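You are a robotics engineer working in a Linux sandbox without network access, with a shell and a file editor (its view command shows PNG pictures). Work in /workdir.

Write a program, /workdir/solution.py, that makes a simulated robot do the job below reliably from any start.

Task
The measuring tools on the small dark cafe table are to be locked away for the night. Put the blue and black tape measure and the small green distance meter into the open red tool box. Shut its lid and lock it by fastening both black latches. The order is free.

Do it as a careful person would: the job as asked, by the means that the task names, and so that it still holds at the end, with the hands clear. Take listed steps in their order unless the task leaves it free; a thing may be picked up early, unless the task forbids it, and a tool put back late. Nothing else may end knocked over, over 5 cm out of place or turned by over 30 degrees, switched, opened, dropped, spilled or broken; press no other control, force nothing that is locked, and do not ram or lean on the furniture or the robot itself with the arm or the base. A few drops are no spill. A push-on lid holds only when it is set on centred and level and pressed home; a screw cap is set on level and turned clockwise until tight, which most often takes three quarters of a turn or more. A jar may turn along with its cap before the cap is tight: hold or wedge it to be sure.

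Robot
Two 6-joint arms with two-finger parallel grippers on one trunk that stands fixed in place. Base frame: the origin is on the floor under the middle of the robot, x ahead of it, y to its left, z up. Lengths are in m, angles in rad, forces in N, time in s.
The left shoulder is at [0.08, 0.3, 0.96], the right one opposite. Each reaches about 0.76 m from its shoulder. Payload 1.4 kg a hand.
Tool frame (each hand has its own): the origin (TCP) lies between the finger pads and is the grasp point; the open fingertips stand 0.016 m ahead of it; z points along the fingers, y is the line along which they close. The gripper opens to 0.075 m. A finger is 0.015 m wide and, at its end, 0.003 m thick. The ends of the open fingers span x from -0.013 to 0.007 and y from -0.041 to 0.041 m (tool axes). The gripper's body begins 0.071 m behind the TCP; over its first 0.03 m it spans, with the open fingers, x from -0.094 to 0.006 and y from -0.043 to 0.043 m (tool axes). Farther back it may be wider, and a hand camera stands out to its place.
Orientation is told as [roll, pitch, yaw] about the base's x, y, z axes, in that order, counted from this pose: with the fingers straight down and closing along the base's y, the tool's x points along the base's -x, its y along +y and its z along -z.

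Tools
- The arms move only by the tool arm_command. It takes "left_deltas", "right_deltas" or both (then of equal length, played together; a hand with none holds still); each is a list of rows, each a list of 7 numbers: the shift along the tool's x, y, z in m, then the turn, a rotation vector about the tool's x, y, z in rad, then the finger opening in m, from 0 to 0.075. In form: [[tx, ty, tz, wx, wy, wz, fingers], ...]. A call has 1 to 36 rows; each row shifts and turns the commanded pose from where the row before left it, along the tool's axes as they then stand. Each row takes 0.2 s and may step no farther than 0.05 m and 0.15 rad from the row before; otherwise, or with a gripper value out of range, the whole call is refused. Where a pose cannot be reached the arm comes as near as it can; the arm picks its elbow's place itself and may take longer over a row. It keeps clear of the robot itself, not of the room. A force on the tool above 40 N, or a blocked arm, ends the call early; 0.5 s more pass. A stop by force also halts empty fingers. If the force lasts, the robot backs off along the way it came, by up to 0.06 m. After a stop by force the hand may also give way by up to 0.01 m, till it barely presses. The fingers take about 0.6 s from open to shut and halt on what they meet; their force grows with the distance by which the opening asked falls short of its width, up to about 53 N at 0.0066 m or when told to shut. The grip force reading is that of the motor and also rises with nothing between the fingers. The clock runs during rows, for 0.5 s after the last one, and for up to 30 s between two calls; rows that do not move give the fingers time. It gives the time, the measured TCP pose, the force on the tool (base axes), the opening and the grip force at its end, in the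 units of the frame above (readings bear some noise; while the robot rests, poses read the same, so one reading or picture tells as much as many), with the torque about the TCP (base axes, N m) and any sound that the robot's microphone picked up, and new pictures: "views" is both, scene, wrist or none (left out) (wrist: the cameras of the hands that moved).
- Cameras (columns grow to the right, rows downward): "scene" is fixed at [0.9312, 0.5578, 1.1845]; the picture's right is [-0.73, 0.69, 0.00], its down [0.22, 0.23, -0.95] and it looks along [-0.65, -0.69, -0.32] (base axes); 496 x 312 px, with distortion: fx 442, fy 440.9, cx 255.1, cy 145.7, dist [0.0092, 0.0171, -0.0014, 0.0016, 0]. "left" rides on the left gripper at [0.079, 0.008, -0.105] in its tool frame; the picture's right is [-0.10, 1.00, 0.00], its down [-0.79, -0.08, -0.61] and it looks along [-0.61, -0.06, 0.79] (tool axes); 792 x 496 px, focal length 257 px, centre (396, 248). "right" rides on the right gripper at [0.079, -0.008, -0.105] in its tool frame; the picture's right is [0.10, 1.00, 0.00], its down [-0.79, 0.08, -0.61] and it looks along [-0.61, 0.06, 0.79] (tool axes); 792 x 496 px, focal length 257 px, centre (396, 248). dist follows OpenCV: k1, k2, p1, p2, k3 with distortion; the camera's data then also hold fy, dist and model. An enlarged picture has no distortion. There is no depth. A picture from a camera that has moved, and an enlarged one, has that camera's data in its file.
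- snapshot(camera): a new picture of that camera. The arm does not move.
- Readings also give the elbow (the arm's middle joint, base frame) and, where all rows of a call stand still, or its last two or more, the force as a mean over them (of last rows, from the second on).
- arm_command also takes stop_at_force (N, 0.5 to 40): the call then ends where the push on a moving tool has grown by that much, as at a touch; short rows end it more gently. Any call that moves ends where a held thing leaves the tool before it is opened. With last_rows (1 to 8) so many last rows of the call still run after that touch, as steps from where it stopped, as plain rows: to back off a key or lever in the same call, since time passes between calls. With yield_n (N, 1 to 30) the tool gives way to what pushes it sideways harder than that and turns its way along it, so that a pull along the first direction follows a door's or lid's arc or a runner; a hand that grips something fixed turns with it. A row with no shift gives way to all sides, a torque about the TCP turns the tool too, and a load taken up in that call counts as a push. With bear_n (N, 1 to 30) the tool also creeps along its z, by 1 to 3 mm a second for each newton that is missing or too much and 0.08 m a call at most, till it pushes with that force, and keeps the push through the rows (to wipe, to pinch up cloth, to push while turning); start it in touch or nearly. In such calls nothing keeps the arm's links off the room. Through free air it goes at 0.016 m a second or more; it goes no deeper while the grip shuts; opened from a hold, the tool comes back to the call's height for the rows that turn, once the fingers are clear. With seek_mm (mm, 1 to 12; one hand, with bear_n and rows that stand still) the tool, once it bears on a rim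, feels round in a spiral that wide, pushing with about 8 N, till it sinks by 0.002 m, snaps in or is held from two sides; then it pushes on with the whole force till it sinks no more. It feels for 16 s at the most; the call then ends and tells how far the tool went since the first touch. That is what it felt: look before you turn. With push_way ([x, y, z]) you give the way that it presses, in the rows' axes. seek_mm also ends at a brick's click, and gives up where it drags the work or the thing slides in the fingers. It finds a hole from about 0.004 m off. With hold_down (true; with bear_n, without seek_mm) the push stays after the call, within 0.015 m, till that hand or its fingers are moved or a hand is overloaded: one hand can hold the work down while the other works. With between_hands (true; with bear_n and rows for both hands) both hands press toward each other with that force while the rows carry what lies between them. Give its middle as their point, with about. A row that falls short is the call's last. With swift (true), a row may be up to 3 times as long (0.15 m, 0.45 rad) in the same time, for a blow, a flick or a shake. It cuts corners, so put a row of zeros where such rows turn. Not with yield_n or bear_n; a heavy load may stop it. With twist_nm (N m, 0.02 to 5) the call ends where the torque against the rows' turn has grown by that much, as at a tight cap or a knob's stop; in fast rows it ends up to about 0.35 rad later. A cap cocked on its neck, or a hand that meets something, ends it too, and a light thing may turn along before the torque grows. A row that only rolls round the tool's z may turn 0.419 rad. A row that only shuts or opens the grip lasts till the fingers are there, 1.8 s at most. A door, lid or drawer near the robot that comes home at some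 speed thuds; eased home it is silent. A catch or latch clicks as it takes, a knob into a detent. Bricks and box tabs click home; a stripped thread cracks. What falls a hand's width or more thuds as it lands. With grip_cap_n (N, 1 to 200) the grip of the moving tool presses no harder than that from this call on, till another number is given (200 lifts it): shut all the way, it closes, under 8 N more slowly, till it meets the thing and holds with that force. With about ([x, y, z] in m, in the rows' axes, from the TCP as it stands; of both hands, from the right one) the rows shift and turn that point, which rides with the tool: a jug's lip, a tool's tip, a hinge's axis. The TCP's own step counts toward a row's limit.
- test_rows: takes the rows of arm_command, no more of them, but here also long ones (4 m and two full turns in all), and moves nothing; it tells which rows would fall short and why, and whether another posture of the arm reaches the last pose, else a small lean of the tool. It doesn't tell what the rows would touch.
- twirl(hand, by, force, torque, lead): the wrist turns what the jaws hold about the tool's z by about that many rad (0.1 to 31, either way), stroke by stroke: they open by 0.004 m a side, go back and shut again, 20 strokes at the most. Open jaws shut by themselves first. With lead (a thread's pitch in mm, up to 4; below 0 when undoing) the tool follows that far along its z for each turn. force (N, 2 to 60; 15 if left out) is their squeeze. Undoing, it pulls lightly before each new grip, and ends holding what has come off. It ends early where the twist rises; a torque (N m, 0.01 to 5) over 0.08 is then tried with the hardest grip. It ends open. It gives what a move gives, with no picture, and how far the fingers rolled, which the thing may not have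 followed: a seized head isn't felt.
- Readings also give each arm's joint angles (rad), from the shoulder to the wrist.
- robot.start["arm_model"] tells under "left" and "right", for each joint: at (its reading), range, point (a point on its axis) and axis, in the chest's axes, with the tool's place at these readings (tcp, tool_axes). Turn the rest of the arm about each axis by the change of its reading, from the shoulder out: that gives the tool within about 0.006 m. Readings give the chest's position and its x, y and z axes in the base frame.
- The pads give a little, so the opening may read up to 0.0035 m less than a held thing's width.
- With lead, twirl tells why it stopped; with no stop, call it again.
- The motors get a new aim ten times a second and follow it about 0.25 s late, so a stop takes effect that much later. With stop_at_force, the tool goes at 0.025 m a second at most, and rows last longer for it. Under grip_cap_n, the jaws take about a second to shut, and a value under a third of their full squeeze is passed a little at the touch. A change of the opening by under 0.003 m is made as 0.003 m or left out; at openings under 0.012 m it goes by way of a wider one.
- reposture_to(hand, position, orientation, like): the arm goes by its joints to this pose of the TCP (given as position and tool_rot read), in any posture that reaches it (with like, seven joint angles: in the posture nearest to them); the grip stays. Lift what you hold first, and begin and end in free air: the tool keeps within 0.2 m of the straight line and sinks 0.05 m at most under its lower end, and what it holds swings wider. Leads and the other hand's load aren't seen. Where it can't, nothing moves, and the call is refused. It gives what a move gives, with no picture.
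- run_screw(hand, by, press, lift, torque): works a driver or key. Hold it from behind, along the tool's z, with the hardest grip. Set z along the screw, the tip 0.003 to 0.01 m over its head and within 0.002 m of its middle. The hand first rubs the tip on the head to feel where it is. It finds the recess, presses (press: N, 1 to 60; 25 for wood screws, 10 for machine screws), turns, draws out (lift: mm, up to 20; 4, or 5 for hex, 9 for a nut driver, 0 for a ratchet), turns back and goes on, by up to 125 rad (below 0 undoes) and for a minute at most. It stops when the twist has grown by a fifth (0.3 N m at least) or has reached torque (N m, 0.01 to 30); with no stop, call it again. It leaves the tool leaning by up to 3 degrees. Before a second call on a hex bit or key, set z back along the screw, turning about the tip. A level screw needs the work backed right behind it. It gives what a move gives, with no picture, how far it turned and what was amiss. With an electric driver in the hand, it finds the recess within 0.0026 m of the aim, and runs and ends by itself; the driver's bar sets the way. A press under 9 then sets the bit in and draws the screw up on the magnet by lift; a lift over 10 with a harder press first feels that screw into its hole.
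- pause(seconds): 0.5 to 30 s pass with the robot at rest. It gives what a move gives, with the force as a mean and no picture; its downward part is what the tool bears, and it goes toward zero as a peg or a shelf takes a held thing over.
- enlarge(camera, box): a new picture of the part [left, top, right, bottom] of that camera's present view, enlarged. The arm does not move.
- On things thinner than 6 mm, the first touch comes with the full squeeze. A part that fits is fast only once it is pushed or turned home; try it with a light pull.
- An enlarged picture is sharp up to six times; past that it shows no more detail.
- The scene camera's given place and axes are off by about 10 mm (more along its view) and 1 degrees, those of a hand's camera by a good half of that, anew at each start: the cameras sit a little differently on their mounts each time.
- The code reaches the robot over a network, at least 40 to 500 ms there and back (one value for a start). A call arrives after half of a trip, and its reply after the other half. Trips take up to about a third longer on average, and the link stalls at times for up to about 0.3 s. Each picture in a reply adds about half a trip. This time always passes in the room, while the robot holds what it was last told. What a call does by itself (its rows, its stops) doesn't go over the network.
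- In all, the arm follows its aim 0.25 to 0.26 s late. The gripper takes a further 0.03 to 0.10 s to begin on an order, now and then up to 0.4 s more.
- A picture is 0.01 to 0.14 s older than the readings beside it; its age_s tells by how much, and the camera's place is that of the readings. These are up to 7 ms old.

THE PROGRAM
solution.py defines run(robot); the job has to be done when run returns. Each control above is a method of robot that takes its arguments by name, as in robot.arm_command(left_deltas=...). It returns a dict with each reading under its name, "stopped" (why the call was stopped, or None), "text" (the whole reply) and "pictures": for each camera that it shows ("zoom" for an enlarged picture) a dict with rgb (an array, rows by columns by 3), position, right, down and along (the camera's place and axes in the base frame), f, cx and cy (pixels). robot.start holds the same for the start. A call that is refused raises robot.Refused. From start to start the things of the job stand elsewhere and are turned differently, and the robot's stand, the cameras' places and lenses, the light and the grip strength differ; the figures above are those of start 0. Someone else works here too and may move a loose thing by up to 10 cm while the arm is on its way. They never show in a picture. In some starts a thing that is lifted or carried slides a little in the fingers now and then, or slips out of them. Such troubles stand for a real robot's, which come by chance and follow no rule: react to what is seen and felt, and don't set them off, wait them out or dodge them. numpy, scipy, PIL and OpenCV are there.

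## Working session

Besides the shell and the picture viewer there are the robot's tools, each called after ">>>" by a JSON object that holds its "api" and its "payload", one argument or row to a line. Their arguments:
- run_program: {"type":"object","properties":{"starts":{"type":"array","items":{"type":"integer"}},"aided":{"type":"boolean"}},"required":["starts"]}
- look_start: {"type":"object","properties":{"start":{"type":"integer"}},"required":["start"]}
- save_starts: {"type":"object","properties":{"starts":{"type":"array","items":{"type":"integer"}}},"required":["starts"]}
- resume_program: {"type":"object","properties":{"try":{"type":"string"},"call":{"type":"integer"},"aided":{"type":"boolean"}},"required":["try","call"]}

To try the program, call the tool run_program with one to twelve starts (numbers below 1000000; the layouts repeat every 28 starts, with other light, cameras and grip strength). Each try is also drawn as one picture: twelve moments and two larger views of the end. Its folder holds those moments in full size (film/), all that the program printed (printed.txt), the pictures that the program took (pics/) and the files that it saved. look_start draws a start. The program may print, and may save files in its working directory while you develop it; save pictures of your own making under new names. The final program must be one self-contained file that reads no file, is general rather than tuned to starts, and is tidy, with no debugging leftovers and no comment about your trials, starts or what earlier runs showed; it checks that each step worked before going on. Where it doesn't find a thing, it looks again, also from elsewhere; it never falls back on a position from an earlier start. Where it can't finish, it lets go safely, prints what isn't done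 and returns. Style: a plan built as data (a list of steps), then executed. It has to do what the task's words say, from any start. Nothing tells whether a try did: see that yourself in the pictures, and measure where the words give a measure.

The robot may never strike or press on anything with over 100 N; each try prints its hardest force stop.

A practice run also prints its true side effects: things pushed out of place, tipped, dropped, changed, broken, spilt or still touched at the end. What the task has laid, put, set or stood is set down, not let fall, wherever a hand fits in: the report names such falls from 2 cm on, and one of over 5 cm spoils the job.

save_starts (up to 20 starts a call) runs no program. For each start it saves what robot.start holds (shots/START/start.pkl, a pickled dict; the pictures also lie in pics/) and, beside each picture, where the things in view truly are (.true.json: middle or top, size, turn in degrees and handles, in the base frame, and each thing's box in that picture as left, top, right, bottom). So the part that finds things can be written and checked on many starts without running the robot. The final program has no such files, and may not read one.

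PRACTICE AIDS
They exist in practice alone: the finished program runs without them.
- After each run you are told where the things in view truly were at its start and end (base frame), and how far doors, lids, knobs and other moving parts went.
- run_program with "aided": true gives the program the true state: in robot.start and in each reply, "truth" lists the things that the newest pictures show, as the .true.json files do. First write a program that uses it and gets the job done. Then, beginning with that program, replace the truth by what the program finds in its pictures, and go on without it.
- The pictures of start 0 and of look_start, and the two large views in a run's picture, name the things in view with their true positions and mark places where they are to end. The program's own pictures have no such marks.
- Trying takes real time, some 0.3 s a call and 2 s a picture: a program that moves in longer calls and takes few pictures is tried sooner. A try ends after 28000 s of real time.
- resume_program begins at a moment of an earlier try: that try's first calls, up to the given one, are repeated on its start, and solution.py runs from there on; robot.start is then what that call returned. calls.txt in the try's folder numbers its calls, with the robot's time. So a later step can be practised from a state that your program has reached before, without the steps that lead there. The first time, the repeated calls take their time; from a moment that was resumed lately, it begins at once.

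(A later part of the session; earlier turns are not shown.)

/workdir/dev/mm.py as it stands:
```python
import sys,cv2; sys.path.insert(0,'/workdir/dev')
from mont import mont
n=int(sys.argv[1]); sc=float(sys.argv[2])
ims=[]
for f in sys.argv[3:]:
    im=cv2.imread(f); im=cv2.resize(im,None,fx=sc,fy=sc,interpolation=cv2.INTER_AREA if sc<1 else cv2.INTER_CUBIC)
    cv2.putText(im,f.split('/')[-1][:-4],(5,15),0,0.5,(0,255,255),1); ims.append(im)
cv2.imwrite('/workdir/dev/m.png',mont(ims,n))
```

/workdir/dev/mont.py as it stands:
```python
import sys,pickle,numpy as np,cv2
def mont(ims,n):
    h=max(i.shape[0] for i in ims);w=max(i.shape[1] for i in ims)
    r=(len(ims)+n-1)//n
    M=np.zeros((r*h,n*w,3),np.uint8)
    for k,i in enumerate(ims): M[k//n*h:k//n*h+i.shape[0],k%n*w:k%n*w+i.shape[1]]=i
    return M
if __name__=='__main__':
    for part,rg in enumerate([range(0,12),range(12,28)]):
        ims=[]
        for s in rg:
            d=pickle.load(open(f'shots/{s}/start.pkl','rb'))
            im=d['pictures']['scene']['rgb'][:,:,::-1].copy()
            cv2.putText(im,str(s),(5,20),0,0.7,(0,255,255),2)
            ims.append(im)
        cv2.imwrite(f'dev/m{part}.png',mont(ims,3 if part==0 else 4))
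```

```bash
cd /workdir && o=runs/014_start6/ov; ls $o | tr '\n' ' '; python3 dev/mm.py 3 0.66 $o/069r.jpg $o/076r.jpg $o/077s.jpg $o/085r.jpg $o/095r.jpg $o/096s.jpg runs/014_start1/ov/013r.jpg runs/014_start1/ov/015r.jpg runs/014_start1/ov/017r.jpg; cat src/b_solid.py | sed -n 45,100p
```

```text
005l.jpg 007l.jpg 009l.jpg 013l.jpg 018l.jpg 021l.jpg 022s.jpg 031l.jpg 034r.jpg 036r.jpg 038r.jpg 040r.jpg 042r.jpg 045r.jpg 050r.jpg 054r.jpg 064r.jpg 069r.jpg 076r.jpg 077s.jpg 085r.jpg 086s.jpg 095r.jpg 096s.jpg 103l.jpg 105l.jpg 111l.jpg 114l.jpg 116l.jpg 118l.jpg 124l.jpg 129l.jpg     eighth = unit([(a, b, c) for a in range(4) for b in range(4) for c in range(4) if a + b + c == 3])
    signs = np.array([(a, b, c) for a in (-1, 1) for b in (-1, 1) for c in (-1, 1)])
    points = signs[:, None] * ((high - low) / 2 - radius + radius * eighth)
    return Solid(points.reshape(-1, 3) + (low + high) / 2)


def plain_block(low, high):
    return Solid(block_points(low, high, 1.0))


def wheel(radius, near, far):
    """Points on a cylinder whose axis runs along y."""
    angles = np.linspace(0, 2 * np.pi, 24, endpoint=False)
    return np.array([(radius * np.cos(a), y, radius * np.sin(a)) for a in angles for y in (near, far)])


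# The box's frame lies in the middle of its foot; x points out of its front, z up.
BOX_HALF, BOX_HEIGHT, WALL, LID_THICK = 0.12, 0.15, 0.006, 0.049
HINGE = np.array([-BOX_HALF, 0, 0.151])
LATCH_OPEN, LATCH_LENGTH = 1.4, 0.045
BOX_BODY = Solid([(sx * a, sy * b, z) for sx in (-1, 1) for sy in (-1, 1) for z in (0, BOX_HEIGHT)
                  for a, b in ((BOX_HALF, BOX_HALF - 0.005), (BOX_HALF - 0.005, BOX_HALF))])
BOX_SPAN = (-BOX_HALF, -BOX_HALF, 0), (BOX_HALF, BOX_HALF, BOX_HEIGHT)
BOX_BLOCK = plain_block(*BOX_SPAN)
BOX_MOUTH = plain_block((-0.109, -0.109, BOX_HEIGHT - 0.001), (0.109, 0.109, BOX_HEIGHT))
LID_SPAN = (0, -BOX_HALF, 0.001), (2 * BOX_HALF, BOX_HALF, LID_THICK)
LID_BODY, LID_BLOCK = rounded_block(*LID_SPAN, 0.008), plain_block(*LID_SPAN)
LATCH_SPAN = (-0.006, -0.017, -0.004), (0.007, 0.017, LATCH_LENGTH)
LATCH_BODY = plain_block(*LATCH_SPAN)
LATCH_PARTS = [plain_block((0.002, -0.017, -0.003), (0.0045, 0.017, 0.043)), Solid(wheel(0.0025, -0.017, 0.017))]


def lid_frame(angle):
    """The lid in the box's frame: x runs from the hinge to its free edge, z out of its top."""
    return pose(HINGE, about(Y, -np.asarray(angle)))


RED_FRONT = [(plain_block((0.1, -0.117, 0.05), (BOX_HALF, 0.117, 0.148)), np.eye(4)),
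             (plain_block((0.1, -0.115, 0.155), (BOX_HALF, 0.115, 0.195)), np.eye(4))]


def latch_frame(side, angle):
    """A latch in the box's frame: z runs from its pivot to its tip, x away from the box."""
    return pose((0.125, side * 0.072, 0.128), about(Y, angle))


def wall_spans(thickness):
    inner, outer = BOX_HALF - WALL, BOX_HALF - WALL + thickness
    return ([((s * inner, -outer, 0), (s * outer, outer, BOX_HEIGHT)) for s in (-1, 1)]
            + [((-outer, s * inner, 0), (outer, s * outer, BOX_HEIGHT)) for s in (-1, 1)])


class Thing:
    """A thing to be packed: its shape, where its colour shows, and where it is known to be.

    Its frame lies in its middle, with x along its length and z up as it stands. Each patch is
```

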